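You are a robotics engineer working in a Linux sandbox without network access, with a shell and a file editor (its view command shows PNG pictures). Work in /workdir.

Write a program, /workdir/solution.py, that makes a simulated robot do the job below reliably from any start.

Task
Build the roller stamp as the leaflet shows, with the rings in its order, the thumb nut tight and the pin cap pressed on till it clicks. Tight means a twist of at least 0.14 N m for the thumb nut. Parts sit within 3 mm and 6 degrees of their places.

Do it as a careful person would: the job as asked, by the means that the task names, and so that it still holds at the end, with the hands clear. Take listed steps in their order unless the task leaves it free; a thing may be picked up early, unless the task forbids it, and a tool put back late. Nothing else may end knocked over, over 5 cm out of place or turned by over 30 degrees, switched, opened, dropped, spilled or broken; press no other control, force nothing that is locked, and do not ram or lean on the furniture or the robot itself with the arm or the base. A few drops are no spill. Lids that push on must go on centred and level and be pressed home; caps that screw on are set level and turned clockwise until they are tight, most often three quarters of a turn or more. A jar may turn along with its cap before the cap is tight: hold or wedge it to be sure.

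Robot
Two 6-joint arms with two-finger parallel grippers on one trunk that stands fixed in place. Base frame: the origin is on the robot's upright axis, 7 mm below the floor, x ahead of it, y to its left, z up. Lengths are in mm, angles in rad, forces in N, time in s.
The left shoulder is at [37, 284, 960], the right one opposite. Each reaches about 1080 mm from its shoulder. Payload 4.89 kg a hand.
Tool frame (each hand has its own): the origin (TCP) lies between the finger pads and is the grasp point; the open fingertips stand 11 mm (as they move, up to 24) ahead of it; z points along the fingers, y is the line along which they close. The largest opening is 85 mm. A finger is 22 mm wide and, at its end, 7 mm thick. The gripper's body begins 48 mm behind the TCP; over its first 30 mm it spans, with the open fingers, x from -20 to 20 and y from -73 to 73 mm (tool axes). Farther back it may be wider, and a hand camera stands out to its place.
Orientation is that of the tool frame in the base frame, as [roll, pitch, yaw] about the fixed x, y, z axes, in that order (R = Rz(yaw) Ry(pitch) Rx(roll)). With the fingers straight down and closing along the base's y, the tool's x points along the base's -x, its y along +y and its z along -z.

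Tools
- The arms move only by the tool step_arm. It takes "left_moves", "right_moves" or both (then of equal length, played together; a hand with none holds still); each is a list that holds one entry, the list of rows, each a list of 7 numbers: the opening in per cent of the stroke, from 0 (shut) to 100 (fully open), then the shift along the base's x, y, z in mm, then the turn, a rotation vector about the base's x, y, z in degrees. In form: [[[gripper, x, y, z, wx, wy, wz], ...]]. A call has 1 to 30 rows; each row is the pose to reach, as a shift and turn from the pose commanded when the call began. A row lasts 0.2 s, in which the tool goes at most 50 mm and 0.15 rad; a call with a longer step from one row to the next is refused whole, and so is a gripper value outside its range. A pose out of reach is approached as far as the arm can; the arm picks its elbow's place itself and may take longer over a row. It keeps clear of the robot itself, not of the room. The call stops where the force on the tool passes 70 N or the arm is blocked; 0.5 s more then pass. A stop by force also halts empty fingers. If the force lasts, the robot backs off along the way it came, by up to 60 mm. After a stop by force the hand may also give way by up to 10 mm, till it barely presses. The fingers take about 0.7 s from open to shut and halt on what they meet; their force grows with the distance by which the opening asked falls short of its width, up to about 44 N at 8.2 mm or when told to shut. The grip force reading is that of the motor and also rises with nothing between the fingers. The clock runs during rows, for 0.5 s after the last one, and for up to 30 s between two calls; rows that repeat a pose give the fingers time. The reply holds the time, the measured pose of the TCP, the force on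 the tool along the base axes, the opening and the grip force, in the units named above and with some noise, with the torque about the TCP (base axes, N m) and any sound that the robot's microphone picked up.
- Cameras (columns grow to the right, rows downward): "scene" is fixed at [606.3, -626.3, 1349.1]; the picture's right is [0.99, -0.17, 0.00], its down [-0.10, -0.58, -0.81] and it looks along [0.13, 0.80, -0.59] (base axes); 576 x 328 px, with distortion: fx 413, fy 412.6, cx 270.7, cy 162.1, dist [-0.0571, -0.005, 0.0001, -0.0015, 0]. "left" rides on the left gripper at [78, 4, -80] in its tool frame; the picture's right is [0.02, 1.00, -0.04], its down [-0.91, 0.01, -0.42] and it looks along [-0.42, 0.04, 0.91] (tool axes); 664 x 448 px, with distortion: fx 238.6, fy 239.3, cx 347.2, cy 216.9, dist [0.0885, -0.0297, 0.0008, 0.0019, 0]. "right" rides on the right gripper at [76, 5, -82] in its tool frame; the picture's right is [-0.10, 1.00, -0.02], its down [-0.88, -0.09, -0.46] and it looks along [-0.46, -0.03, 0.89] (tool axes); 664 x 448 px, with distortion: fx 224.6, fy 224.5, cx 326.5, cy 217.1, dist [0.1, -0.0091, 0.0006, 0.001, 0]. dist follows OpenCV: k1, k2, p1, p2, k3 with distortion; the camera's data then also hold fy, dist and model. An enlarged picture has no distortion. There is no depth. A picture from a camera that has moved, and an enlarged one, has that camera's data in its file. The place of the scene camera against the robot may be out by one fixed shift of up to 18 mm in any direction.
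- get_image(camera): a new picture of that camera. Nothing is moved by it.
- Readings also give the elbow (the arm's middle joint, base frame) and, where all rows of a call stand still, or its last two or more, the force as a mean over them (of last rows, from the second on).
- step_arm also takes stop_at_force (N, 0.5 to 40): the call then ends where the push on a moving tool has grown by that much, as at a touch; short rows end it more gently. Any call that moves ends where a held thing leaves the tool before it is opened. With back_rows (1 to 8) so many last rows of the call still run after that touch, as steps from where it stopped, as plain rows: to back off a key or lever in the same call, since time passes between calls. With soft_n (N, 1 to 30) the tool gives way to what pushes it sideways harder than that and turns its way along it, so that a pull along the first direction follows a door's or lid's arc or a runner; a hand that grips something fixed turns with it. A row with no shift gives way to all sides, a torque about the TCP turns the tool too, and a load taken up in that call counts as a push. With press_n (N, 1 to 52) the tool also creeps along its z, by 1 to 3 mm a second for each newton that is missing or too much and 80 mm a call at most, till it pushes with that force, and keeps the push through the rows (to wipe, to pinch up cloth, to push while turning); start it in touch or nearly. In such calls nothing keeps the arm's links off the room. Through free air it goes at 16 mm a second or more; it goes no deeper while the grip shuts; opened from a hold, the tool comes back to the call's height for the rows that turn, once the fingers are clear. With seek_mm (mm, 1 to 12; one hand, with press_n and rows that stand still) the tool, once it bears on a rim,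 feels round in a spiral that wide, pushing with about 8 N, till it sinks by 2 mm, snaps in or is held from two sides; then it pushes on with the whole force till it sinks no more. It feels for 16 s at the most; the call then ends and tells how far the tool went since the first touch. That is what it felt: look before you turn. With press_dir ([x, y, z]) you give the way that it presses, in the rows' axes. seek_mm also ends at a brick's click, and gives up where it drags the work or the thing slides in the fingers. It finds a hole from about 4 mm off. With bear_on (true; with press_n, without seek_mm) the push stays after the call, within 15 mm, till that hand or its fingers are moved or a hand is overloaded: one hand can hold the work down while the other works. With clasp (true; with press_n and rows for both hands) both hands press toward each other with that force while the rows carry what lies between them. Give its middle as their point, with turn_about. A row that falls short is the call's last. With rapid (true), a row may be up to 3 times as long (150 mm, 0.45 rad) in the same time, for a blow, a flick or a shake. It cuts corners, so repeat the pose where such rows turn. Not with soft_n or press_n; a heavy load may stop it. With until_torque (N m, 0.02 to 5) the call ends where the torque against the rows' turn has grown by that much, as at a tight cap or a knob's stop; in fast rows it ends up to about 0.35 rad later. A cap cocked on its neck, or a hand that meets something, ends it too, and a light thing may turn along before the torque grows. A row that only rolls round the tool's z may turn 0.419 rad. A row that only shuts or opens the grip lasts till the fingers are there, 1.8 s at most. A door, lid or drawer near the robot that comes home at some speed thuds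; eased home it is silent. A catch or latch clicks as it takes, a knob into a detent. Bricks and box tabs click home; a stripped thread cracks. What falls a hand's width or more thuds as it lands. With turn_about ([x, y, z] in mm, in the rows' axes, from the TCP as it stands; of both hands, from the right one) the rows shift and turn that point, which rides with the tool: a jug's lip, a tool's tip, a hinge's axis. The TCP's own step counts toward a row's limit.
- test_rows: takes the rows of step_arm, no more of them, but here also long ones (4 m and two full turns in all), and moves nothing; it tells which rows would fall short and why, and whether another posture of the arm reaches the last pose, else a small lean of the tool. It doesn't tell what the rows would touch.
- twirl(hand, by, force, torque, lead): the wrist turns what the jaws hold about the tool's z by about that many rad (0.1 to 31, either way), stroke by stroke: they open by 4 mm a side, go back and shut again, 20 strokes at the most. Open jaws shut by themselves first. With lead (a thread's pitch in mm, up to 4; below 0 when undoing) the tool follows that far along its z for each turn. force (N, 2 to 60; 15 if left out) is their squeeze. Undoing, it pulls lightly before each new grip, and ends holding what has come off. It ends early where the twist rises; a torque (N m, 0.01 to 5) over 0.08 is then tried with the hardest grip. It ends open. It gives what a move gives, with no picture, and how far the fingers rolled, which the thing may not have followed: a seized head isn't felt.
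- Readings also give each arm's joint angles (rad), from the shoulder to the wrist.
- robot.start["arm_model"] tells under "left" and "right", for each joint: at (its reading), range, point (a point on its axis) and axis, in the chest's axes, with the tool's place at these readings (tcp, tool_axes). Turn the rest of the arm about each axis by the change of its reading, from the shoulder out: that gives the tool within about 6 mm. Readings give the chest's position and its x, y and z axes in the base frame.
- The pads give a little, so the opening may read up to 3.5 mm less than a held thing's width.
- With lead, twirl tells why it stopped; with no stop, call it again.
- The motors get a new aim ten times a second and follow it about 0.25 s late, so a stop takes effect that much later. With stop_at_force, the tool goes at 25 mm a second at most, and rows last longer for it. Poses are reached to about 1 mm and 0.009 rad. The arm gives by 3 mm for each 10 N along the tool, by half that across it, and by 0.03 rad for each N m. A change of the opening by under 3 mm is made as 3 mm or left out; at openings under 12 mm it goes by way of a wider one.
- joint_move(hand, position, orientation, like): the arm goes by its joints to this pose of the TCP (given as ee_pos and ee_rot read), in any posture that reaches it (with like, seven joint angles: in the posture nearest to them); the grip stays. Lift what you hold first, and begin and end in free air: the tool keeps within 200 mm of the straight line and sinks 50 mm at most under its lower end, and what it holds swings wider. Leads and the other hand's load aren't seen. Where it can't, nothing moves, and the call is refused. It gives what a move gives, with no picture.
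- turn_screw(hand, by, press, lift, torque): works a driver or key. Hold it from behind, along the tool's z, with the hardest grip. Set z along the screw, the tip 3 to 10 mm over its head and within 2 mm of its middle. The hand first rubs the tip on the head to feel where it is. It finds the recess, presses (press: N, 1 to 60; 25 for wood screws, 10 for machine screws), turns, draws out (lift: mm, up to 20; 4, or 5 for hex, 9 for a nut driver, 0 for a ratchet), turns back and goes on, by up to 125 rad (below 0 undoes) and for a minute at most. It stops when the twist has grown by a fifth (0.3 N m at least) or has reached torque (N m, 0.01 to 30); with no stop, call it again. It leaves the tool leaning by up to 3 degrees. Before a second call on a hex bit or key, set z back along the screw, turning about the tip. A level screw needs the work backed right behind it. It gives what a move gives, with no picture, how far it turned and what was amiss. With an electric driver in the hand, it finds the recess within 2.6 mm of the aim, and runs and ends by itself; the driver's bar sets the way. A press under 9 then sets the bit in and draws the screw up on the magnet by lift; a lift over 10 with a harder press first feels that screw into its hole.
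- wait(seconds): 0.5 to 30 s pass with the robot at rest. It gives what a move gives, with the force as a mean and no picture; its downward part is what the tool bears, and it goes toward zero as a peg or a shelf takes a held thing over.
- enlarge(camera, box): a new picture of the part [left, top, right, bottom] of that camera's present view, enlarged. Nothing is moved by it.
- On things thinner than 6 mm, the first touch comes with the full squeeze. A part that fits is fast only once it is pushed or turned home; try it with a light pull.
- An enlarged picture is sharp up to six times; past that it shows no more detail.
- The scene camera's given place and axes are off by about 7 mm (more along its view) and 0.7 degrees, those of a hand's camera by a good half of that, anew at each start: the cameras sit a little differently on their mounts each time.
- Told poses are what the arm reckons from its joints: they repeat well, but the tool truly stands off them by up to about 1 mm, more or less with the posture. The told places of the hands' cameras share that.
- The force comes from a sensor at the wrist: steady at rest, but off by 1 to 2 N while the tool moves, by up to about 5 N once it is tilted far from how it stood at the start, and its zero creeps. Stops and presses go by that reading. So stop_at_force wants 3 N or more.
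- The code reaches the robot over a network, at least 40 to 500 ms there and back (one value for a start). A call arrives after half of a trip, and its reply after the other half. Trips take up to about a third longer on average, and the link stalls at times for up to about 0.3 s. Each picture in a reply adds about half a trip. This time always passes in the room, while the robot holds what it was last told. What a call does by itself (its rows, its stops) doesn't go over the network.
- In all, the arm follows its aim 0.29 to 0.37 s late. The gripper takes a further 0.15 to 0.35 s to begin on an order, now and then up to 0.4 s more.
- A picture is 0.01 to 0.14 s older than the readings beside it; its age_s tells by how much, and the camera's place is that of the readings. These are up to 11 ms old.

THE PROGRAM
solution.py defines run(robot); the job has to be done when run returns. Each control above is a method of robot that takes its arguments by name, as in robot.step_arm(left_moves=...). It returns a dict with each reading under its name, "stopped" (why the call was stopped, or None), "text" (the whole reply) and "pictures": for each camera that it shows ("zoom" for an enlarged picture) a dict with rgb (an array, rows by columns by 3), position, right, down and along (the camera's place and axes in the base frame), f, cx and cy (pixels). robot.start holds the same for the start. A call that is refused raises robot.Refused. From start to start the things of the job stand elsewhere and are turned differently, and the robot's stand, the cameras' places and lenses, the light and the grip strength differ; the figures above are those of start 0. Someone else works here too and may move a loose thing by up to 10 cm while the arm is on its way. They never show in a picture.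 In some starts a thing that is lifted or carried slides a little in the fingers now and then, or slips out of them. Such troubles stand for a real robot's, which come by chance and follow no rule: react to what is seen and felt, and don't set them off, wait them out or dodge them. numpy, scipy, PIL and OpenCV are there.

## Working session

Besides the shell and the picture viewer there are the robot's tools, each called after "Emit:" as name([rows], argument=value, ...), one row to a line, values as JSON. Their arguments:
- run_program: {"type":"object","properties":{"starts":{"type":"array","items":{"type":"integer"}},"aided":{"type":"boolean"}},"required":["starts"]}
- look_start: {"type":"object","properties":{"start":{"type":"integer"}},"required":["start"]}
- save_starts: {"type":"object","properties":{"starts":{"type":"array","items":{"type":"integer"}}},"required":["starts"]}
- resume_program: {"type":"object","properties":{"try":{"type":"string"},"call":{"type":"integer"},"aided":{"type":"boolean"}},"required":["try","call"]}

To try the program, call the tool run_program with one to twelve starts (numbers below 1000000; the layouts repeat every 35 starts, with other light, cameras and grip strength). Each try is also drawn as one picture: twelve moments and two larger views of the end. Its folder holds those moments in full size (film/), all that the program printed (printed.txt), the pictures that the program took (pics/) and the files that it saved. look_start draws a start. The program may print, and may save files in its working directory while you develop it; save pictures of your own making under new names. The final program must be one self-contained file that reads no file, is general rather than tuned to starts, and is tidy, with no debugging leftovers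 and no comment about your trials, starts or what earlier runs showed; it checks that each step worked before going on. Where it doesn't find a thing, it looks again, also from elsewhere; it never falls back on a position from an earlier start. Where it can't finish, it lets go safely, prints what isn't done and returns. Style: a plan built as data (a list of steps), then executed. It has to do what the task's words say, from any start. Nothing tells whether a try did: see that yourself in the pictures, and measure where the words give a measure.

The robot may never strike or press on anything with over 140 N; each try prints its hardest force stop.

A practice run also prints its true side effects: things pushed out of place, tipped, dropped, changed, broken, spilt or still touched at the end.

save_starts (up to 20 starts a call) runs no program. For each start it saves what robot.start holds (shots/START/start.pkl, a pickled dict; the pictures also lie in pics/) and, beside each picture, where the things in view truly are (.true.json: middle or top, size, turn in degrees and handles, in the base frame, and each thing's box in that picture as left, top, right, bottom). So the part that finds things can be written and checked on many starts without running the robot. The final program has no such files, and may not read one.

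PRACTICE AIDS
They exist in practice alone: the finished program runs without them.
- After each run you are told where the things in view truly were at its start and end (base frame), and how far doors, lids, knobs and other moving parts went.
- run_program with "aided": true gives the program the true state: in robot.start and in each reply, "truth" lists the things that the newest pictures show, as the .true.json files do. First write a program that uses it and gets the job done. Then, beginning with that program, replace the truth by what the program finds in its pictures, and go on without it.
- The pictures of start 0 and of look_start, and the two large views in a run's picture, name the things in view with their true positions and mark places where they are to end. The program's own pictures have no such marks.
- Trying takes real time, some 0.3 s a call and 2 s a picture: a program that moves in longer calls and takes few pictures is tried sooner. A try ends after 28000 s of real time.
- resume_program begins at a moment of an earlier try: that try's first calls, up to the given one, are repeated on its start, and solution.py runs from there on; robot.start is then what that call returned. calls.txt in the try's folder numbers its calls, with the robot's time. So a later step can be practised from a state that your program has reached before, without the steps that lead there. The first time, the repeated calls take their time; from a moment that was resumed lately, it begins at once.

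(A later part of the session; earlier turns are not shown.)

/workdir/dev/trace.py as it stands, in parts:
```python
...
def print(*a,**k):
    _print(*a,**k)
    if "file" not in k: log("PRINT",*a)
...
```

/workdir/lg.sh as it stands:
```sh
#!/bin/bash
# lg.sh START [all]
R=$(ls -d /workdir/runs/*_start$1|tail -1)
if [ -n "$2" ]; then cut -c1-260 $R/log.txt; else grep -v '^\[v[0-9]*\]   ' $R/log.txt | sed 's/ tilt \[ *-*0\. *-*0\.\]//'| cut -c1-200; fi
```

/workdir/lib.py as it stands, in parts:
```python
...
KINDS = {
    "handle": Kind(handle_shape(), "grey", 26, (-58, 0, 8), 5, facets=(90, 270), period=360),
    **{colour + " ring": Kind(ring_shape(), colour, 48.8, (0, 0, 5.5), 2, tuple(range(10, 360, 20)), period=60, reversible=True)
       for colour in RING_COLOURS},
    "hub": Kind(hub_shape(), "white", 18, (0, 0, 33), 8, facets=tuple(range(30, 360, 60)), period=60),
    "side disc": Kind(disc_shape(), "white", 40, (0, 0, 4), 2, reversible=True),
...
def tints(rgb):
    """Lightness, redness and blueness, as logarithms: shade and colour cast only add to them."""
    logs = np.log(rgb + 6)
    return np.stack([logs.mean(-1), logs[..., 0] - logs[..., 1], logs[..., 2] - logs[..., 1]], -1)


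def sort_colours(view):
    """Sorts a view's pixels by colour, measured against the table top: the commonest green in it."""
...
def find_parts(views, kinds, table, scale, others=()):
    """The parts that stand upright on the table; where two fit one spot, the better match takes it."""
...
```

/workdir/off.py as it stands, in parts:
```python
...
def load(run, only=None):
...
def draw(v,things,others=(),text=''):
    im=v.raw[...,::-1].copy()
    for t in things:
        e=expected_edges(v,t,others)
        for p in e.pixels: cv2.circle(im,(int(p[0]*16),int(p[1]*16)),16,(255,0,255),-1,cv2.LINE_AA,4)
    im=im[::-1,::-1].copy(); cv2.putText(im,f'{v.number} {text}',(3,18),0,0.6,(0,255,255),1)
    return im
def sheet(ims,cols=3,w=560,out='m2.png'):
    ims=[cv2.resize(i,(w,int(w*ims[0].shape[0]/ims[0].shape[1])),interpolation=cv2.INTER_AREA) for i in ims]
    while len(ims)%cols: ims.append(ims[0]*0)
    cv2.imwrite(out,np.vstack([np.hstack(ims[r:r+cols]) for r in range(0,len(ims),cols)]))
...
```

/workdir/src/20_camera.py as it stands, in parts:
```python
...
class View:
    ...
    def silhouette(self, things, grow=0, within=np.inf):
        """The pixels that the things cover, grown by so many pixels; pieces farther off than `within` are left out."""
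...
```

Emit:
run_program(starts=[1,5], aided=true)

```text
start 1: the program ran to its end; ended at 1464 s after 805 calls; force stops 0; side effects: none; picture: runs/023_start1/film.png
truly, at the start (base frame, mm): roller stamp handle middle [890.0, 58.0, 787.0], turned -2.0 degrees; roller hub middle [929.0, -105.0, 773.0], turned 167.0 degrees; blue bone ring middle [779.0, -154.0, 754.0], turned 55.0 degrees; red heart ring middle [694.0, -82.0, 754.0], turned -94.0 degrees; yellow paw ring middle [763.0, 164.0, 754.0], turned 156.0 degrees; green dot ring middle [767.0, -86.0, 754.0], turned -173.0 degrees; side disc middle [877.0, -150.0, 752.0], turned 10.0 degrees; ink roller middle [664.0, 125.0, 774.0], turned -133.0 degrees; thumb nut middle [851.0, -75.0, 755.0], turned -172.0 degrees; pin cap middle [759.0, -7.0, 755.0], turned 43.0 degrees; battery lamp middle [746.0, 294.0, 784.0], turned -73.0 degrees; yellow baby t-shirt middle [883.0, -421.0, 771.0], its own corners (two of the hem, then the upper outer ends) [[858.0, -470.0, 750.0], [824.0, -411.0, 750.0], [851.0, -375.0, 749.0], [954.0, -495.0, 749.0]], the middle of its top edge [874.0, -392.0, 778.0], 28% lying open; light box lid middle [868.0, 267.0, 763.0], turned -100.0 degrees
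truly, at the end (base frame, mm): roller stamp handle middle [706.0, 43.0, 787.0], turned 90.0 degrees; blue bone ring middle [706.0, 75.0, 766.0], turned -172.0 degrees; red heart ring middle [705.0, 75.0, 777.0], turned -112.0 degrees; yellow paw ring middle [705.0, 75.0, 789.0], turned 68.0 degrees; green dot ring middle [705.0, 75.0, 800.0], turned 8.0 degrees; side disc middle [706.0, 75.0, 810.0], turned -92.0 degrees; ink roller middle [703.0, 27.0, 791.0], turned 160.0 degrees; thumb nut middle [706.0, 75.0, 828.0], turned -170.0 degrees; pin cap middle [759.0, -7.0, 755.0], turned 43.0 degrees; battery lamp middle [746.0, 294.0, 784.0], turned -73.0 degrees; light box case middle [803.0, 439.0, 795.0], turned -77.0 degrees; yellow baby t-shirt middle [883.0, -421.0, 771.0], its own corners (two of the hem, then the upper outer ends) [[858.0, -470.0, 750.0], [824.0, -411.0, 750.0], [851.0, -375.0, 749.0], [954.0, -495.0, 749.0]], the middle of its top edge [874.0, -392.0, 778.0], 28% lying open; light box lid middle [868.0, 267.0, 763.0], turned -100.0 degrees
Setback in the step 'put the hub on the axle': let go on purpose.
Setback in the step 'put ring 2 on the hub': let go on purpose.
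Setback in the step 'put ring 2 on the hub': the red ring is no longer where it was.
Setback in the step 'put ring 2 on the hub': the left hand was stopped: stopped in row 8 (left hand): the held thing left the tool; the commanded pose is now the measured one.
Setback in the step 'put ring 4 on the hub': let go on purpose.
Setback in the step 'put the side disc on the axle': let go on purpose.
Setback in the step 'set the thumb nut on the thread': let go on purpose.
Setback in the step 'put the ink roller on the pin': let go on purpose.
Setback in the step 'put the ink roller on the pin': the ink roller is not to be seen.
Setback in the step 'put the ink roller on the pin': the ink roller is not to be seen.
Setback in the step 'put the ink roller on the pin': the ink roller is no longer where it was.
Setback in the step 'put the ink roller on the pin': the ink roller is not to be seen.
Setback in the step 'put the ink roller on the pin': the ink roller is not to be seen.
Setback in the step 'put the ink roller on the pin': the ink roller is not to be seen.
Setback in the step 'put the ink roller on the pin': the ink roller is not to be seen.
Not done: put the ink roller on the pin; set the pin cap on the pin; press the pin cap on till it clicks; take the hands away.

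start 5: the program ran to its end; ended at 1785 s after 980 calls; force stops 0; side effects: none; picture: runs/023_start5/film.png
truly, at the start (base frame, mm): roller stamp handle middle [753.0, -105.0, 772.0], turned -50.0 degrees; roller hub middle [656.0, 85.0, 759.0], turned 39.0 degrees; red heart ring middle [817.0, -356.0, 741.0], turned 83.0 degrees; blue bone ring middle [619.0, -61.0, 741.0], turned -138.0 degrees; yellow paw ring middle [594.0, 34.0, 741.0], turned 168.0 degrees; green dot ring middle [731.0, 28.0, 741.0], turned 22.0 degrees; side disc middle [646.0, -217.0, 739.0], turned -156.0 degrees; ink roller middle [832.0, -215.0, 759.0], turned 149.0 degrees; thumb nut middle [734.0, -256.0, 742.0], turned 62.0 degrees; pin cap middle [625.0, -279.0, 742.0], turned -137.0 degrees; battery lamp middle [674.0, 260.0, 772.0], turned -41.0 degrees; light box lid middle [807.0, 162.0, 751.0], turned -83.0 degrees; light box case middle [796.0, 332.0, 783.0], turned -90.0 degrees; yellow baby t-shirt middle [801.0, -535.0, 758.0], its own corners (two of the hem, then the upper outer ends) [[774.0, -582.0, 737.0], [743.0, -522.0, 737.0], [771.0, -487.0, 736.0], [868.0, -613.0, 736.0]], the middle of its top edge [793.0, -506.0, 765.0], 28% lying open
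truly, at the end (base frame, mm): roller stamp handle middle [702.0, -95.0, 772.0], turned 50.0 degrees; red heart ring middle [721.0, -71.0, 752.0], turned -43.0 degrees; blue bone ring middle [721.0, -71.0, 763.0], turned -104.0 degrees; yellow paw ring middle [721.0, -71.0, 773.0], turned 136.0 degrees; green dot ring middle [721.0, -71.0, 784.0], turned -164.0 degrees; side disc middle [721.0, -72.0, 793.0], turned -141.0 degrees; ink roller middle [745.0, -44.0, 767.0], turned 89.0 degrees; thumb nut middle [721.0, -72.0, 812.0], turned 100.0 degrees; pin cap middle [745.0, -44.0, 799.0], turned 38.0 degrees; red kennel layer middle [683.0, 494.0, 782.0], turned -92.0 degrees; battery lamp middle [674.0, 260.0, 772.0], turned -41.0 degrees; green grass layer middle [712.0, 492.0, 782.0], turned -92.0 degrees; teal tree layer middle [742.0, 491.0, 782.0], turned -92.0 degrees; white diffuser middle [772.0, 490.0, 782.0], turned -92.0 degrees; light box case middle [796.0, 332.0, 783.0], turned -90.0 degrees; brown dog layer middle [801.0, 489.0, 782.0], turned -92.0 degrees
Setback in the step 'put the hub on the axle': let go on purpose.
Setback in the step 'put ring 1 on the hub': let go on purpose.
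Setback in the step 'put ring 4 on the hub': let go on purpose.
Setback in the step 'put the side disc on the axle': let go on purpose.
Setback in the step 'put the side disc on the axle': the side disc is no longer where it was.
Setback in the step 'put the side disc on the axle': the side disc is no longer where it was.
Setback in the step 'set the thumb nut on the thread': let go on purpose.
Setback in the step 'put the ink roller on the pin': let go on purpose.
Setback in the step 'put the ink roller on the pin': something is in the way of taking the ink roller.
Setback in the step 'put the ink roller on the pin': something is in the way of taking the ink roller.
Setback in the step 'put the ink roller on the pin': something is in the way of taking the ink roller.
Setback in the step 'put the ink roller on the pin': something is in the way of taking the ink roller.
Setback in the step 'put the ink roller on the pin': something is in the way of taking the ink roller.
Setback in the step 'put the ink roller on the pin': something is in the way of taking the ink roller.
Setback in the step 'set the pin cap on the pin': let go on purpose.
Setback in the step 'set the pin cap on the pin': there is no way to take the pin cap.
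Setback in the step 'set the pin cap on the pin': something is in the way of taking the pin cap.
The roller stamp is built, with its rings in the order red, blue, yellow, green.
```

```bash
cd /workdir && cat > ls.sh <<'E'
#!/bin/bash
# short log
/workdir/lg.sh $1 | grep -v -E 'look_closely handle|look_at_mounted|look_at_load|slid True|is_seated|let go on purpose' | sed -E 's/ +/ /g; s/([0-9]\.[0-9])[0-9]+( |\])/\1\2/g' | cut -c1-190
E
chmod +x ls.sh; sed -i 's/| cut -c1-200/| cut -c1-260/' lg.sh; ./ls.sh 1 | sed -n '/===== 3/,$p' | head -100
```

```text
[v17] ===== 3 put the hub on the axle call 48 real 72
[v17] transfer hub None
[v17] transfer hub ('right', '[ 923.2 -104.1 798.3] yaw 167.6 tilt [19.1 -4.2]', '[ 834.5 -225. 797.1] yaw -180.0 tilt [19.6 0. ]', 'awk 4.1 2.6')
[v18] look_closely hub [ 928.5 -104.8 748.8] yaw -12.6 sup 0.9 TRUE [ 929. -105.] z [748.0, 798.0] yaw 167.0
[v19] look_closely hub [ 928.7 -105.0 748.9 ] yaw -12.7 sup 0.9 TRUE [ 929. -105.] z [748.0, 798.0] yaw 167.0
[v19] transfer hub ('right', '[ 840.4 -223.9 799.1] yaw -179.8', '[705.4 74.5 807.2] yaw -180.0 tilt [-0. 0.4]', 'awk 0.1 5.7')
[v20] look_closely hub [ 840.4 -223.9 749.2] yaw -0.2 tilt [0. 0.4] sup 0.9 TRUE [ 841. -224.] z [748.0, 798.0] yaw -180.0
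[v21] look_closely hub [ 840.5 -224.2 749.1] yaw 0.6 tilt [-0. 0.4] sup 0.9 TRUE [ 841. -224.] z [748.0, 798.0] yaw -180.0
[v24] DROP hub 1
[v26] seated True [0.0 0.4 0.4]
[v26] ===== 4 put ring 1 on the hub call 85 real 121
[v26] transfer blue ring ('right', '[ 778.3 -154.7 772.9] yaw 135.4', '[705.4 74.6 786.1] yaw -94.1 tilt [0. 0.]', 'awk 1.1 1.3')
[v27] look_closely blue ring [ 778.6 -153.6 748.8] yaw -5.5 sup 0.9 TRUE [ 779. -154.] z [748.0, 760.0] yaw 55.0
[v28] look_closely blue ring [ 778.6 -153.8 748.9] yaw -5.4 sup 0.9 TRUE [ 779. -154.] z [748.0, 760.0] yaw 55.0
[v33] seated True [-0.6 0.0 0.6]
[v33] ===== 5 put ring 2 on the hub call 109 real 152
[v33] transfer red ring ('right', '[693.2 -82.0 773.0] yaw -136.3', '[705.9 73.5 796.6 ] yaw -94.4 tilt [0. 0.]', 'awk 0.5 1.3')
[v34] look_closely red ring [693.2 -82.3 748.9] yaw 26.3 sup 0.9 TRUE [694. -82.] z [748.0, 760.0] yaw -94.0
[v35] look_closely red ring [693.4 -82.3 748.8] yaw 26.4 sup 0.9 TRUE [694. -82.] z [748.0, 760.0] yaw -94.0
[v38] DROP red ring 2
[v40] seated False [-0.9 1.3 -0.7]
[v47] inspect red ring spot [702. 168. 764.4] score 0.9 middle [707.2 168.3 755.7 ] tilt 0.3 foot 749.9 TRUE [707. 168.] z [748.0, 760.0] yaw -120.0
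[v47] transfer red ring ('left', '[707.2 168.3 774.6] yaw -139.6', '[705.3 74.2 797.1] yaw 106.5 tilt [-0.0 0.3]', 'awk 9.2 1.2')
[v48] look_closely red ring [707.1 167.4 749.6] yaw 60.3 tilt [-0.3 -0.2] sup 0.9 TRUE [707. 168.] z [748.0, 760.0] yaw -120.0
[v49] look_closely red ring [710.4 160.6 749.6] yaw 60.3 tilt [-0.3 -0.2] sup 0.0 TRUE [699. 250.] z [748.0, 760.0] yaw -121.0
[v49] PRINT Setback in the step 'put ring 2 on the hub': the red ring is no longer where it was.
[v51] seated False [-0.6 1.0 -2.0]
[v58] inspect red ring spot [696. 246. 764.4] score 0.9 middle [698.3 249.6 755.4] tilt 0.3 foot 749.7 TRUE [699. 250.] z [748.0, 760.0] yaw -121.0
[v58] transfer red ring ('left', '[698.3 249.6 774.4] yaw -160.9', '[705.3 73.9 797.3] yaw 86.6 tilt [0.1 0.3]', 'awk 0.4 1.6')
[v59] look_closely red ring [697.9 249.8 749.6] yaw -1.1 tilt [-0.3 -0.0] sup 0.9 TRUE [699. 250.] z [748.0, 760.0] yaw -121.0
[v60] look_closely red ring [698.2 249.8 749.4] yaw -1.0 tilt [-0.3 -0.0] sup 0.9 TRUE [699. 250.] z [748.0, 760.0] yaw -121.0
[v60] PRINT Setback in the step 'put ring 2 on the hub': the left hand was stopped: stopped in row 8 (left hand): the held thing left the tool; the commanded pose is now the measured one.
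[v62] seated False [-0.6 1.1 -0.7]
[v69] inspect red ring spot [699. 171. 764.4] score 0.9 middle [704.8 172.0 755.1] tilt 0.3 foot 749.4 TRUE [705. 171.] z [748.0, 760.0] yaw -150.0
[v69] transfer red ring ('left', '[704.8 172.0 774.1] yaw -149.8', '[705.3 73.9 797.3] yaw -113.5 tilt [-0.3 -0.0]', 'awk 14.6 1.7')
[v70] look_closely red ring [704.4 170.9 749.6] yaw 30.1 tilt [-0.2 0.1] sup 0.9 TRUE [705. 171.] z [748.0, 760.0] yaw -150.0
[v71] look_closely red ring [704.5 171.0 749.5] yaw 30.0 tilt [-0.2 0.1] sup 0.9 TRUE [705. 171.] z [748.0, 760.0] yaw -150.0
[v76] seated True [-0.6 -0.1 1.1]
[v76] ===== 6 put ring 3 on the hub call 252 real 319
[v76] transfer yellow ring ('left', '[762.5 164.3 773.3] yaw -165.3', '[705.7 73.3 807.8] yaw 106.2 tilt [0. 0.]', 'awk 0.5 1.1')
[v77] look_closely yellow ring [770.1 164.5 749.8] yaw 34.8 sup 0.9 TRUE [771. 165.] z [748.0, 760.0] yaw 155.0
[v78] look_closely yellow ring [770.1 164.6 749.6] yaw 35.0 sup 0.9 TRUE [771. 165.] z [748.0, 760.0] yaw 155.0
[v83] seated True [ 0.1 -0.7 0.9]
[v83] ===== 7 put ring 4 on the hub call 274 real 349
[v83] transfer green ring ('right', '[766.1 -86.6 773.1] yaw -173.2', '[706.6 74.5 819.6] yaw -113.5 tilt [0. 0.]', 'awk 0.2 1.0')
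[v84] look_closely green ring [766.1 -86.1 749.0] yaw 7.0 sup 0.9 TRUE [767. -86.] z [748.0, 760.0] yaw -173.0
[v85] look_closely green ring [766.0 -86.4 748.9] yaw 6.9 sup 0.9 TRUE [767. -86.] z [748.0, 760.0] yaw -173.0
[v88] DROP green ring 0
[v90] seated False [ 0.1 1.1 -1.4]
[v97] inspect green ring spot [768. 144. 764.4] score 0.9 middle [773.2 147.3 755.7] tilt 0.2 foot 750.0 TRUE [773. 147.] z [748.0, 760.0] yaw 116.0
[v97] transfer green ring ('left', '[773.2 147.3 774.7] yaw -143.7', '[705.4 74.1 820.5] yaw 106.9 tilt [0.1 0.2]', 'awk 0.9 1.1')
[v98] look_closely green ring [772.8 146.9 749.9] yaw -3.7 tilt [-0.2 0.0] sup 0.9 TRUE [773. 147.] z [748.0, 760.0] yaw 116.0
[v99] look_closely green ring [772.8 146.7 749.6] yaw -3.7 tilt [-0.2 0.0] sup 0.9 TRUE [773. 147.] z [748.0, 760.0] yaw 116.0
[v104] seated True [ 0.2 -0.5 0.8 ]
[v104] ===== 8 put the side disc on the axle call 342 real 438
[v104] transfer side disc ('right', '[ 876.3 -150.6 773.5] yaw -164.1', '[706.5 74.4 831.5 ] yaw -120.0 tilt [0. 0.]', 'awk 1.4 0.9')
[v105] look_closely side disc [ 876.7 -150.3 748.7] yaw 1.8 sup 1.0 TRUE [ 877. -150.] z [748.0, 756.0] yaw 10.0
[v106] look_closely side disc [ 876.7 -150.4 748.4] yaw 1.8 sup 0.9 TRUE [ 877. -150.] z [748.0, 756.0] yaw 10.0
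[v109] DROP side disc 1
[v111] seated False [ 0.8 -0.2 -0.5]
[v118] inspect side disc spot [741. 141. 764.4] score 0.9 middle [745.1 143.1 754.0] tilt 0.1 foot 750.1 TRUE [745. 143.] z [748.0, 756.0] yaw -3.0
[v118] transfer side disc ('left', '[745.1 143.1 774.5] yaw -149.8', '[705.7 74.4 832.3] yaw 120.0 tilt [-0.0 0.1]', 'awk 0.8 0.9')
[v119] look_closely side disc [744.3 143.1 749.7 ] yaw -1.5 tilt [-0.1 -0. ] sup 1.0 TRUE [745. 143.] z [748.0, 756.0] yaw -3.0
[v120] look_closely side disc [744.7 143.1 749.2] yaw -1.6 tilt [-0.1 -0. ] sup 0.9 TRUE [745. 143.] z [748.0, 756.0] yaw -3.0
[v125] seated True [0.3 0.2 0.7]
[v125] ===== 9 set the thumb nut on the thread call 414 real 518
[v125] transfer thumb nut ('right', '[850.0 -75.3 776.7] yaw -163.7', '[706.6 74.6 848.9] yaw -150.0 tilt [0. 0.]', 'awk 1.4 0.4')
[v126] look_closely thumb nut [850.5 -75.2 748.5] yaw 2.4 sup 0.8 TRUE [851. -75.] z [748.0, 763.0] yaw -172.0
[v127] look_closely thumb nut [850.4 -75.1 748.6] yaw 2.4 sup 0.8 TRUE [851. -75.] z [748.0, 763.0] yaw -172.0
[v130] DROP thumb nut 1
[v132] seated False [-1.2 2.3 -1.1]
[v139] inspect thumb nut spot [774. 120. 758.4] score 0.9 middle [774.4 118.6 755.4] tilt 0.4 foot 748.3 TRUE [775. 119.] z [748.0, 763.0] yaw -170.0
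[v139] transfer thumb nut ('left', '[774.5 118.6 776.4 ] yaw 161.5', '[705.6 74.7 849.4] yaw 165.0 tilt [0.4 0.1]', 'awk 0.1 0.1')
[v140] look_closely thumb nut [775.0 118.9 748.2] yaw -3.1 tilt [0.4 0.1] sup 0.8 TRUE [775. 119.] z [748.0, 763.0] yaw -170.0
[v141] look_closely thumb nut [774.7 118.5 748.7] yaw -3.0 tilt [0.4 0.1] sup 0.8 TRUE [775. 119.] z [748.0, 763.0] yaw -170.0
[v146] seated True [-0.1 0.0 -0.1]
[v146] ===== 10 put the ink roller on the pin call 485 real 604
[v146] transfer ink roller ('left', '[663.1 125.2 801.3] yaw 155.4', '[705.4 113.7 811.1] yaw 90.0 tilt [0. 0.]', 'awk 0.2 14.9')
[v147] look_closely ink roller [663.7 125.6 748.8] yaw -9.6 sup 0.9 TRUE [664. 125.] z [748.0, 800.0] yaw -133.0
[v148] look_closely ink roller [663.8 125.5 748.9] yaw -9.6 sup 0.9 TRUE [664. 125.] z [748.0, 800.0] yaw -133.0
[v151] DROP ink roller 2
[v153] seated False [ 0.6 1.7 -0. ]
[v160] inspect ink roller spot [999. -30. 806.4] score 0.4 middle [1007.0 -31.2 805.6] tilt 89.9 foot 793.3 TRUE [703. 27.] z [761.0, 822.0] yaw 160.0 tilt 33
[v161] inspect ink roller spot [1011. -129. 806.4] score 0.3 middle [1002.3 -116.3 806.8] tilt 57.5 foot 784.5 TRUE [703. 27.] z [761.0, 822.0] yaw 160.0 tilt 33
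[v162] inspect ink roller spot [627. 6. 830.4] score 0.5 middle [616.9 -12.9 827.5] tilt 86.7 foot 814.0 TRUE [703. 27.] z [761.0, 822.0] yaw 160.0 tilt 33
[v163] inspect ink roller spot [ 651. -414. 764.4] score 0.3 middle [ 631.7 -412.8 761.4 ] tilt 80.6 foot 745.6 TRUE [703. 27.] z [761.0, 822.0] yaw 160.0 tilt 33
[v164] inspect ink roller spot [705.0 75.0 821.9] score 0.0 middle [705.0 75.0 821.9] tilt 0.0 foot 796.4 TRUE [703. 27.] z [761.0, 822.0] yaw 160.0 tilt 33
[v165] inspect ink roller spot [705.0 75.0 796.2] score 0.0 middle [705.0 75.0 796.2] tilt 0.0 foot 770.8 TRUE [703. 27.] z [761.0, 822.0] yaw 160.0 tilt 33
[v166] inspect ink roller spot [705.0 75.0 770.6] score 0.0 middle [705.0 75.0 770.6] tilt 0.0 foot 745.2 TRUE [703. 27.] z [761.0, 822.0] yaw 160.0 tilt 33
[v167] inspect ink roller spot [705.3 113.5 821.9] score 0.0 middle [705.3 113.5 821.9] tilt 0.0 foot 796.4 TRUE [703. 27.] z [761.0, 822.0] yaw 160.0 tilt 33
[v168] inspect ink roller spot [705.3 113.5 796.2] score 0.0 middle [705.3 113.5 796.2] tilt 0.0 foot 770.8 TRUE [703. 27.] z [761.0, 822.0] yaw 160.0 tilt 33
[v169] inspect ink roller spot [705.3 113.5 770.6] score 0.0 middle [705.3 113.5 770.6] tilt 0.0 foot 745.2 TRUE [703. 27.] z [761.0, 822.0] yaw 160.0 tilt 33
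[v169] PRINT Setback in the step 'put the ink roller on the pin': the ink roller is not to be seen.
[v171] seated False [ 0.6 1.7 -0.1 ]
[v178] inspect ink roller spot [633. -96. 770.4] score 0.5 middle [ 620.5 -102.3 772.5] tilt 81.0 foot 756.9 TRUE [703. 27.] z [761.0, 822.0] yaw 160.0 tilt 33
[v179] inspect ink roller spot [ 639. -186. 770.4] score 0.5 middle [ 624.7 -183.0 770.4 ] tilt 81.5 foot 754.9 TRUE [703. 27.] z [761.0, 822.0] yaw 160.0 tilt 33
[v180] inspect ink roller spot [ 636. -156. 782.4] score 0.5 middle [ 626.2 -172.7 783.7] tilt 81.5 foot 768.3 TRUE [703. 27.] z [761.0, 822.0] yaw 160.0 tilt 33
[v181] inspect ink roller spot [ 642. -261. 770.4] score 0.5 middle [ 624.4 -269.1 772.0] tilt 52.2 foot 748.6 TRUE [703. 27.] z [761.0, 822.0] yaw 160.0 tilt 33
[v182] inspect ink roller spot [704.9 75.2 821.8] score 0.0 middle [704.9 75.2 821.8] tilt 0.0 foot 796.4 TRUE [703. 27.] z [761.0, 822.0] yaw 160.0 tilt 33
[v183] inspect ink roller spot [704.9 75.2 796.2] score 0.0 middle [704.9 75.2 796.2] tilt 0.0 foot 770.7 TRUE [703. 27.] z [761.0, 822.0] yaw 160.0 tilt 33
```

```bash
cd /workdir && python - <<'E'
from off import *
views,h,_=load('runs/023_start1',lambda n,t:n in (152,154,156,157,158,159))
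sheet([draw(v,[]) for v in views],3,600)
E
./ls.sh 5 | sed -n '/===== 3/,$p' | grep -v 'seated False' | cut -c1-175 | awk '/=====/{p=0} /DROP/{p=1} p||/=====/' 
```

```text
[v17] ===== 3 put the hub on the axle call 47 real 76
[v22] DROP hub 1
[v31] inspect hub spot [786. -81. 751.4] score 0.9 middle [787.1 -82.5 759.1] tilt 0.1 foot 736.0 TRUE [787. -83.] z [735.0, 782.0] yaw 28.0
[v31] transfer hub ('right', '[787.1 -82.5 784.3] yaw -152.5', '[719.0 -74.0 793.2] yaw -165.0 tilt [ 0.1 -0.0]', 'awk 0.2 14.9')
[v32] look_closely hub [786.6 -82.8 736.8] yaw 27.6 tilt [ 0.1 -0.0] sup 0.9 TRUE [787. -83.] z [735.0, 782.0] yaw 28.0
[v33] look_closely hub [786.5 -82.8 736.6] yaw 27.7 tilt [ 0.1 -0.0] sup 0.9 TRUE [787. -83.] z [735.0, 782.0] yaw 28.0
[v38] seated True [ 0.0 -0.3 0.6]
[v38] ===== 4 put ring 1 on the hub call 115 real 176
[v43] DROP red ring 2
[v52] inspect red ring spot [ 894. -162. 751.4] score 0.9 middle [ 898.8 -167.3 742.7] tilt 0.2 foot 737.3 TRUE [ 900. -168.] z [735.0, 746.0] yaw -104.0
[v52] transfer red ring ('right', '[ 898.8 -167.3 762.3] yaw 176.2', '[720.2 -73.4 772.4] yaw -124.4 tilt [-0.1 -0.2]', 'awk 1.9 5.7')
[v53] look_closely red ring [ 899.3 -167.3 736.8] yaw 76.1 tilt [-0.2 0.0] sup 0.9 TRUE [ 900. -168.] z [735.0, 746.0] yaw -104.0
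[v54] look_closely red ring [ 899.3 -167.2 736.5] yaw 76.2 tilt [-0.2 0.0] sup 0.9 TRUE [ 900. -168.] z [735.0, 746.0] yaw -104.0
[v59] seated True [0.3 0.0 1.0]
[v59] ===== 5 put ring 2 on the hub call 186 real 267
[v66] ===== 6 put ring 3 on the hub call 210 real 296
[v73] ===== 7 put ring 4 on the hub call 235 real 328
[v78] DROP green ring 0
[v87] inspect green ring spot [783. -60. 751.4] score 0.9 middle [785.5 -57.7 745.0] tilt 0.5 foot 739.4 TRUE [784. -60.] z [735.0, 746.0] yaw -178.0 tilt 180
[v87] transfer green ring ('right', '[785.5 -57.7 764.6] yaw -177.8', '[719.6 -73.0 805.0] yaw -164.9 tilt [ 0.1 -0.5]', 'awk 0.3 0.1')
[v88] look_closely green ring [783.6 -59.2 737.4] yaw 62.6 tilt [-0.0 -0.5] sup 0.9 TRUE [784. -60.] z [735.0, 746.0] yaw -178.0 tilt 180
[v89] look_closely green ring [783.5 -59.1 736.7] yaw 62.4 tilt [-0.0 -0.5] sup 0.9 TRUE [784. -60.] z [735.0, 746.0] yaw -178.0 tilt 180
[v94] seated True [0.0 0.2 0.8]
[v94] ===== 8 put the side disc on the axle call 305 real 413
[v99] DROP side disc 1
[v108] inspect side disc spot [567. 33. 817.4] score 0.7 middle [566.6 44.9 819.6] tilt 62.7 foot 800.9 TRUE [790. -68.] z [735.0, 743.0] yaw -152.0
[v108] transfer side disc ('left', '[566.4 48.9 848.2] yaw 91.5', '[658.8 96.4 755.6] yaw 90.0 tilt [ 2.2 50.8]', 'awk 52.1 9.0')
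[v109] look_closely side disc [553.6 48.5 818.1] yaw 1.8 tilt [-0.6 50.3] up 0.5 sup 0.1 TRUE [790. -68.] z [735.0, 743.0] yaw -152.0
[v109] PRINT Setback in the step 'put the side disc on the axle': the side disc is no longer where it was.
[v118] inspect side disc spot [786. -66. 751.4] score 0.9 middle [790.3 -67.1 743.8] tilt 0.6 foot 740.0 TRUE [790. -68.] z [735.0, 743.0] yaw -152.0
[v118] transfer side disc ('right', '[790.3 -67.1 764.9] yaw -167.4', '[719.9 -73.3 816. ] yaw -165.0 tilt [-0.5 0.1]', 'awk 0.1 0.1')
[v119] look_closely side disc [787.2 -68.3 739.6] yaw -6.8 tilt [-0.5 0.2 ] sup 0.3 TRUE [790. -68.] z [735.0, 743.0] yaw -152.0
[v119] PRINT Setback in the step 'put the side disc on the axle': the side disc is no longer where it was.
[v128] inspect side disc spot [900. 123. 817.4] score 0.5 middle [912.6 112.8 820.8] tilt 88.2 foot 801.4 TRUE [790. -68.] z [735.0, 743.0] yaw -152.0
[v129] inspect side disc spot [789. -69. 745.4] score 0.9 middle [789.6 -67.8 739.8] tilt 0.6 foot 736.0 TRUE [790. -68.] z [735.0, 743.0] yaw -152.0
[v129] transfer side disc ('right', '[789.6 -67.8 760.9] yaw -175.5', '[720.1 -73.3 815.8] yaw -165.0 tilt [-0.5 0.3]', 'awk 0.2 0.1')
[v130] look_closely side disc [789.0 -67.8 736.2] yaw 4.5 tilt [-0.4 0.4] sup 0.9 TRUE [790. -68.] z [735.0, 743.0] yaw -152.0
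[v131] look_closely side disc [788.9 -68.1 736.1] yaw 4.5 tilt [-0.4 0.4] sup 0.9 TRUE [790. -68.] z [735.0, 743.0] yaw -152.0
[v136] seated True [0.4 0.2 0.4]
[v136] ===== 9 set the thumb nut on the thread call 441 real 574
[v141] DROP thumb nut 1
[v150] inspect thumb nut spot [780. -57. 745.4] score 0.9 middle [777.3 -57.2 742.3 ] tilt 2.1 foot 735.4 TRUE [777. -57.] z [735.0, 749.0] yaw 88.0
[v150] transfer thumb nut ('right', '[777.3 -57.2 763.5] yaw -176.6', '[719.8 -73.3 832.4] yaw -165.0 tilt [0.4 2.0]', 'awk 4.6 0.3')
[v151] look_closely thumb nut [777.3 -57.0 734.9] yaw -11.8 tilt [0.2 0.5] sup 0.9 TRUE [777. -57.] z [735.0, 749.0] yaw 88.0
[v152] look_closely thumb nut [777.7 -57.2 735.0] yaw -11.7 tilt [0.2 0.5] sup 0.9 TRUE [777. -57.] z [735.0, 749.0] yaw 88.0
[v157] seated True [ 0.7 -0.5 0.5]
[v157] ===== 10 put the ink roller on the pin call 509 real 655
[v162] DROP ink roller 0
[v171] inspect ink roller spot [741. 0. 751.4] score 0.8 middle [743.9 3.0 748.5] tilt 89.3 foot 736.8 TRUE [742. 1.] z [731.0, 762.0] yaw -140.0 tilt 90
[v171] transfer ink roller ('right', '[755.3 -10.5 764.5] yaw 129.9 tilt [-23.6 28.2]', '[719.3 27.7 777.2] yaw -171.7 tilt [43.0 6.1]', 'awk 106.8 6.5')
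[v172] look_closely ink roller [726.6 19.3 749.2] yaw 40.0 tilt [ 36.4 -44.1] up 0.0 sup 0.9 TRUE [742. 1.] z [731.0, 762.0] yaw -140.0 tilt 90
[v172] PRINT Setback in the step 'put the ink roller on the pin': something is in the way of taking the ink roller.
[v181] inspect ink roller spot [741. 0. 751.4] score 0.9 middle [743.6 1.3 748.1] tilt 88.6 foot 736.1 TRUE [742. 1.] z [731.0, 762.0] yaw -140.0 tilt 90
[v181] transfer ink roller ('right', '[754.9 -12.3 764.2] yaw 129.7 tilt [-23.5 28.3]', '[719.5 27.5 777.4] yaw -170.9 tilt [42.5 6.6]', 'awk 106.8 6.4')
[v182] look_closely ink roller [726.5 19.3 748.9] yaw 39.3 tilt [ 36.4 -44.2] up 0.0 sup 0.9 TRUE [742. 1.] z [731.0, 762.0] yaw -140.0 tilt 90
[v182] PRINT Setback in the step 'put the ink roller on the pin': something is in the way of taking the ink roller.
[v191] inspect ink roller spot [741. 0. 751.4] score 0.8 middle [743.3 1.4 749.2] tilt 88.6 foot 737.2 TRUE [742. 1.] z [731.0, 762.0] yaw -140.0 tilt 90
[v191] transfer ink roller ('right', '[754.5 -12.2 765.3] yaw 129.5 tilt [-23.4 28.4]', '[719.6 26.8 777.4] yaw -168.2 tilt [42.1 8.7]', 'awk 106.7 6.3')
[v192] look_closely ink roller [726.7 19.5 749.2] yaw 39.2 tilt [ 36.4 -44.2] up 0.0 sup 0.9 TRUE [742. 1.] z [731.0, 762.0] yaw -140.0 tilt 90
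[v192] PRINT Setback in the step 'put the ink roller on the pin': something is in the way of taking the ink roller.
[v201] inspect ink roller spot [741. 0. 751.4] score 0.8 middle [743.6 1.6 746.7] tilt 88.8 foot 734.7 TRUE [742. 1.] z [731.0, 762.0] yaw -140.0 tilt 90
[v201] transfer ink roller ('right', '[755.0 -11.8 762.7] yaw 130.0 tilt [-23.6 28.2 ]', '[691.0 22.7 777.3] yaw -152.6 tilt [38.3 19.8]', 'awk 106.9 6.2')
[v202] look_closely ink roller [726.7 19.3 748.7] yaw 39.9 tilt [ 36.4 -44.2 ] up 0.0 sup 0.9 TRUE [742. 1.] z [731.0, 762.0] yaw -140.0 tilt 90
[v202] PRINT Setback in the step 'put the ink roller on the pin': something is in the way of taking the ink roller.
[v211] inspect ink roller spot [741. 0. 751.4] score 0.9 middle [743.5 1.5 748.4] tilt 88.9 foot 736.4 TRUE [742. 1.] z [731.0, 762.0] yaw -140.0 tilt 90
[v211] transfer ink roller ('right', '[754.7 -12.1 764.4] yaw 129.5 tilt [-23.4 28.4]', '[691.2 22.4 777.3] yaw -151.2 tilt [37.8 20.8 ]', 'awk 106.7 6.2')
[v212] look_closely ink roller [726.5 19.3 748.8] yaw 39.7 tilt [ 36.4 -44.2 ] up 0.0 sup 0.9 TRUE [742. 1.] z [731.0, 762.0] yaw -140.0 tilt 90
[v212] PRINT Setback in the step 'put the ink roller on the pin': something is in the way of taking the ink roller.
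[v221] inspect ink roller spot [741. 0. 751.4] score 0.8 middle [743.2 1.5 749.7] tilt 89.7 foot 738.0 TRUE [742. 1.] z [731.0, 762.0] yaw -140.0 tilt 90
[v221] transfer ink roller ('right', '[754.5 -12.1 765.6] yaw 129.6 tilt [-23.4 28.4 ]', '[691.3 22.0 777.1] yaw -149.7 tilt [37.7 22.0]', 'awk 106.7 6.3')
[v222] look_closely ink roller [726.5 19.3 749.3] yaw 39.7 tilt [ 36.4 -44.2] up 0.0 sup 0.9 TRUE [742. 1.] z [731.0, 762.0] yaw -140.0 tilt 90
[v222] PRINT Setback in the step 'put the ink roller on the pin': something is in the way of taking the ink roller.
[v231] inspect ink roller spot [741. 0. 751.4] score 0.9 middle [743.2 1.9 750.6] tilt 88.9 foot 738.7 TRUE [742. 1.] z [731.0, 762.0] yaw -140.0 tilt 90
[v231] transfer ink roller ('right', '[730.2 17.6 765.0] yaw -50.3 tilt [ 28.0 -33.7]', '[736.2 27.1 779.9] yaw -168.4 tilt [35.3 7.2 ]', 'awk 8.1 5.1')
[v232] look_closely ink roller [755.6 -16.6 749.2] yaw 39.9 tilt [-36.5 44.1] up -0.0 sup 0.8 TRUE [742. 1.] z [731.0, 762.0] yaw -140.0 tilt 90
[v233] look_closely ink roller [755.7 -16.8 748.2] yaw 39.7 tilt [-36.5 44.1] up -0.0 sup 0.8 TRUE [742. 1.] z [731.0, 762.0] yaw -140.0 tilt 90
[v233] transfer ink roller ('right', '[749.8 29.2 787.7] yaw -147.9', '[743.3 -44.6 796.3 ] yaw -135.0 tilt [1.2 0.9]', 'awk 0.6 34.9')
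[v234] look_closely ink roller [750.0 29.4 736.3 ] yaw -117.9 tilt [-0.0 -0.0] sup 0.9 TRUE [751. 29.] z [735.0, 784.0] yaw 76.0
[v235] look_closely ink roller [750.0 29.3 736.1] yaw -117.9 tilt [-0.0 -0.0] sup 0.9 TRUE [751. 29.] z [735.0, 784.0] yaw 76.0
[v240] seated True [ 0.4 -0.1 -0.0]
[v240] ===== 11 set the pin cap on the pin call 807 real 1157
[v245] DROP pin cap 1
[v254] inspect pin cap spot [981. 108. 811.4] score 0.6 middle [992.2 108.2 813.9] tilt 92.3 foot 806.5 TRUE [911. 68.] z [735.0, 750.0] yaw -141.0 tilt 90
[v254] transfer pin cap None
[v254] PRINT Setback in the step 'set the pin cap on the pin': there is no way to take the pin cap.
[v263] inspect pin cap spot [912. 69. 745.4] score 0.8 middle [913.7 68.0 743.9 ] tilt 90.1 foot 736.6 TRUE [911. 68.] z [735.0, 750.0] yaw -141.0 tilt 90
[v263] transfer pin cap ('left', '[900.5 83.9 761.0] yaw -50.4 tilt [ 28. -33.8]', '[748.0 47.8 762.6] yaw 170.4 tilt [36.4 -6.2]', 'awk 108.8 5.2')
[v264] look_closely pin cap [915.2 63.1 743.4] yaw 39.1 tilt [-36.4 44.1] up -0.0 sup 0.7 TRUE [911. 68.] z [735.0, 750.0] yaw -141.0 tilt 90
[v264] PRINT Setback in the step 'set the pin cap on the pin': something is in the way of taking the pin cap.
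[v273] inspect pin cap spot [912. 69. 745.4] score 0.7 middle [912.4 67.9 745.4] tilt 89.6 foot 738.1 TRUE [911. 68.] z [735.0, 750.0] yaw -141.0 tilt 90
[v273] transfer pin cap ('left', '[902.2 80.9 765.6] yaw 128.4 tilt [ 17.8 -22.4]', '[745.2 41.3 758.5] yaw 10.5 tilt [48.6 8.9]', 'awk 103.0 10.6')
[v274] look_closely pin cap [916.4 62.8 744.1] yaw 39.7 tilt [-36.4 44.1] up -0.0 sup 0.8 TRUE [911. 68.] z [735.0, 750.0] yaw -141.0 tilt 90
[v275] look_closely pin cap [915.9 63.3 744.4 ] yaw 40.2 tilt [-36.7 43.9] up -0.0 sup 0.8 TRUE [911. 68.] z [735.0, 750.0] yaw -141.0 tilt 90
[v275] transfer pin cap ('right', '[765.7 44.9 765.0] yaw -149.5', '[743.5 -44.1 821.2] yaw -120.0 tilt [0.2 0.4]', 'awk 1.0 6.4')
[v276] look_closely pin cap [765.4 44.5 737.9] yaw -115.6 tilt [0.3 0.2] sup 0.9 TRUE [767. 45.] z [735.0, 749.0] yaw 15.0
[v277] look_closely pin cap [765.6 44.3 737.3] yaw -113.9 tilt [0.3 0.3] sup 0.8 TRUE [767. 45.] z [735.0, 749.0] yaw 15.0
[v282] seated True [0.2 0.5 1.7]
[v282] ===== 12 press the pin cap on till it clicks call 958 real 1367
[v286] ===== 13 take the hands away call 976 real 1400
```

View /workdir/m2.png

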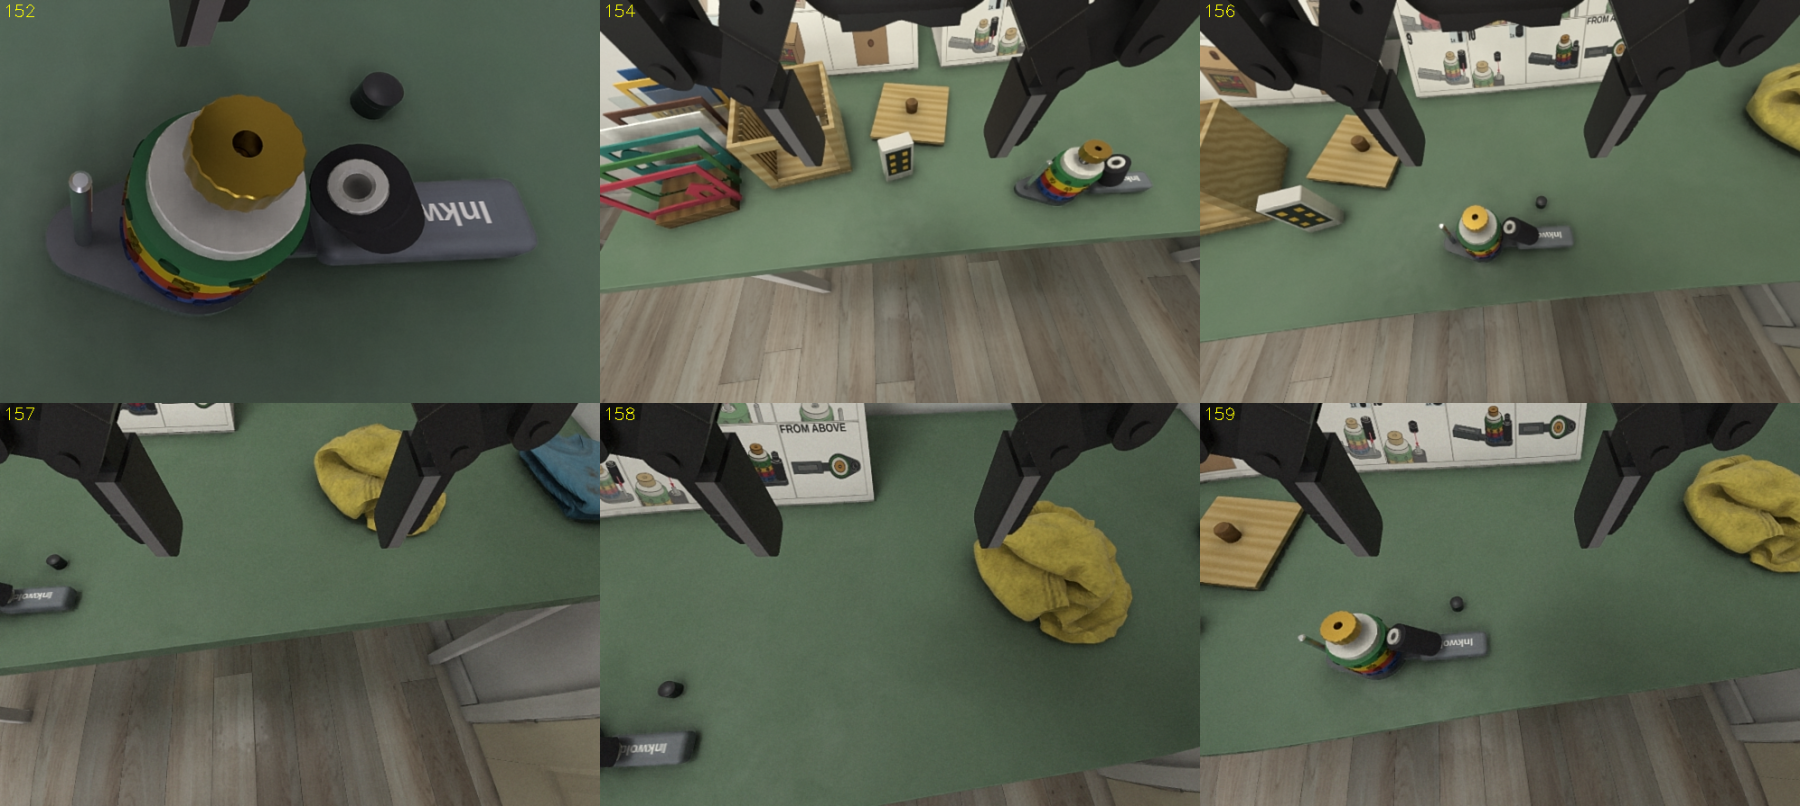

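```bash
cd /workdir && cat > t_light.py <<'E'
from off import *
import sys
def ref(view):
    shades = tints(view.rgb); fingers = view.silhouette([view.gripper], 4)
    pool = shades[::3, ::3][~fingers[::3, ::3]]; pool = pool[pool[:, 1] < np.percentile(pool[:, 1], 12) + 0.06]
    return shades-np.median(pool,axis=0)
for run in sorted(glob.glob('runs/011_*'))+['runs/023_start5','runs/022_start33']:
    if '011' in run:
        V,h,T=load(run,lambda n,t:t=='survey'); zt=T[0]['roller hub']['foot_top_z'][0]+.5; s=T[0]['roller stamp handle']['size'][0]/162.5
    else:
        V,h,T=load(run,lambda n,t:7<=n<=12); d=pickle.load(open(run+'/state_1.pkl','rb')); zt=d['table']; s=d['scale']
    for v in V: sort_colours(v)
    F=find_parts(V,{n:KINDS[n] for n in ('handle','hub','side disc','ink roller','pin cap')},zt,s); out=[]
    for n in ('ink roller','pin cap','handle','hub','side disc'):
        if n not in F: continue
        t=F[n]; px=[]
        for v in V:
            m=ndimage.binary_erosion(v.silhouette([t]),iterations=1)&v.colours['open']; px.append(ref(v)[m])
        px=np.vstack(px); out.append(f"{n.split()[-1]} {np.percentile(px[:,0],[10,50,90]).round(1)}")
    px=np.vstack([ref(v)[v.colours['table']] for v in V])
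    print(run[5:],*out,'table',np.percentile(px[:,0],[0.5,10,90]).round(1))
E
python t_light.py
```

```text
011_start1 roller [-1.5 -1.   0.5] cap [-1.2 -0.6 -0.3] handle [-0.6 -0.   0.2] hub [0.1 0.4 0.6] disc [0.2 0.8 0.8] table [-0.6 -0.2  0.1]
011_start13 roller [-1.4 -1.   0.3] cap [-1.1 -0.6 -0.4] handle [-0.6 -0.2  0.1] hub [0.2 0.4 0.6] disc [0.3 0.7 0.8] table [-0.6 -0.2  0.1]
011_start17 roller [-1.5 -1.   0.3] cap [-1.4 -0.8 -0.5] handle [-0.5 -0.1  0.1] hub [-0.   0.3  0.5] disc [0.2 0.7 0.7] table [-0.6 -0.2  0.1]
011_start21 roller [-1.6 -1.1  0.3] cap [-1.3 -0.6 -0.3] handle [-0.4 -0.2  0.2] hub [0.1 0.4 0.6] disc [0.  0.7 0.8] table [-0.6 -0.2  0.1]
011_start29 roller [-1.2 -0.9  0.5] cap [-1.2 -0.6 -0.3] handle [-0.7 -0.2  0.1] hub [0.1 0.4 0.6] disc [0.3 0.7 0.8] table [-0.7 -0.2  0.1]
011_start33 roller [-1.4 -1.2  0.1] cap [-1.4 -0.8 -0.5] handle [-0.6 -0.3 -0. ] hub [-0.2  0.1  0.3] disc [-0.3  0.4  0.5] table [-0.6 -0.2  0.1]
011_start5 roller [-1.1 -0.9  0.4] cap [-1.1 -0.7 -0.4] handle [-0.4 -0.   0.3] hub [0.1 0.5 0.7] disc [0.1 0.6 0.7] table [-0.7 -0.2  0.1]
011_start8 roller [-1.2 -1.   0.2] cap [-1.4 -0.8 -0.4] handle [-0.6 -0.3  0. ] hub [-0.   0.2  0.5] disc [-0.1  0.5  0.5] table [-0.7 -0.2  0.1]
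023_start5 roller [-1.1 -0.9  0.4] cap [-1.  -0.6 -0.3] handle [-0.4 -0.   0.3] hub [0.1 0.5 0.7] disc [0.1 0.6 0.7] table [-0.7 -0.2  0.1]
022_start33 roller [-1.4 -1.2  0.1] cap [-1.4 -0.8 -0.5] handle [-0.6 -0.3 -0. ] hub [-0.2  0.1  0.3] disc [-0.2  0.4  0.5] table [-0.6 -0.2  0.1]
```

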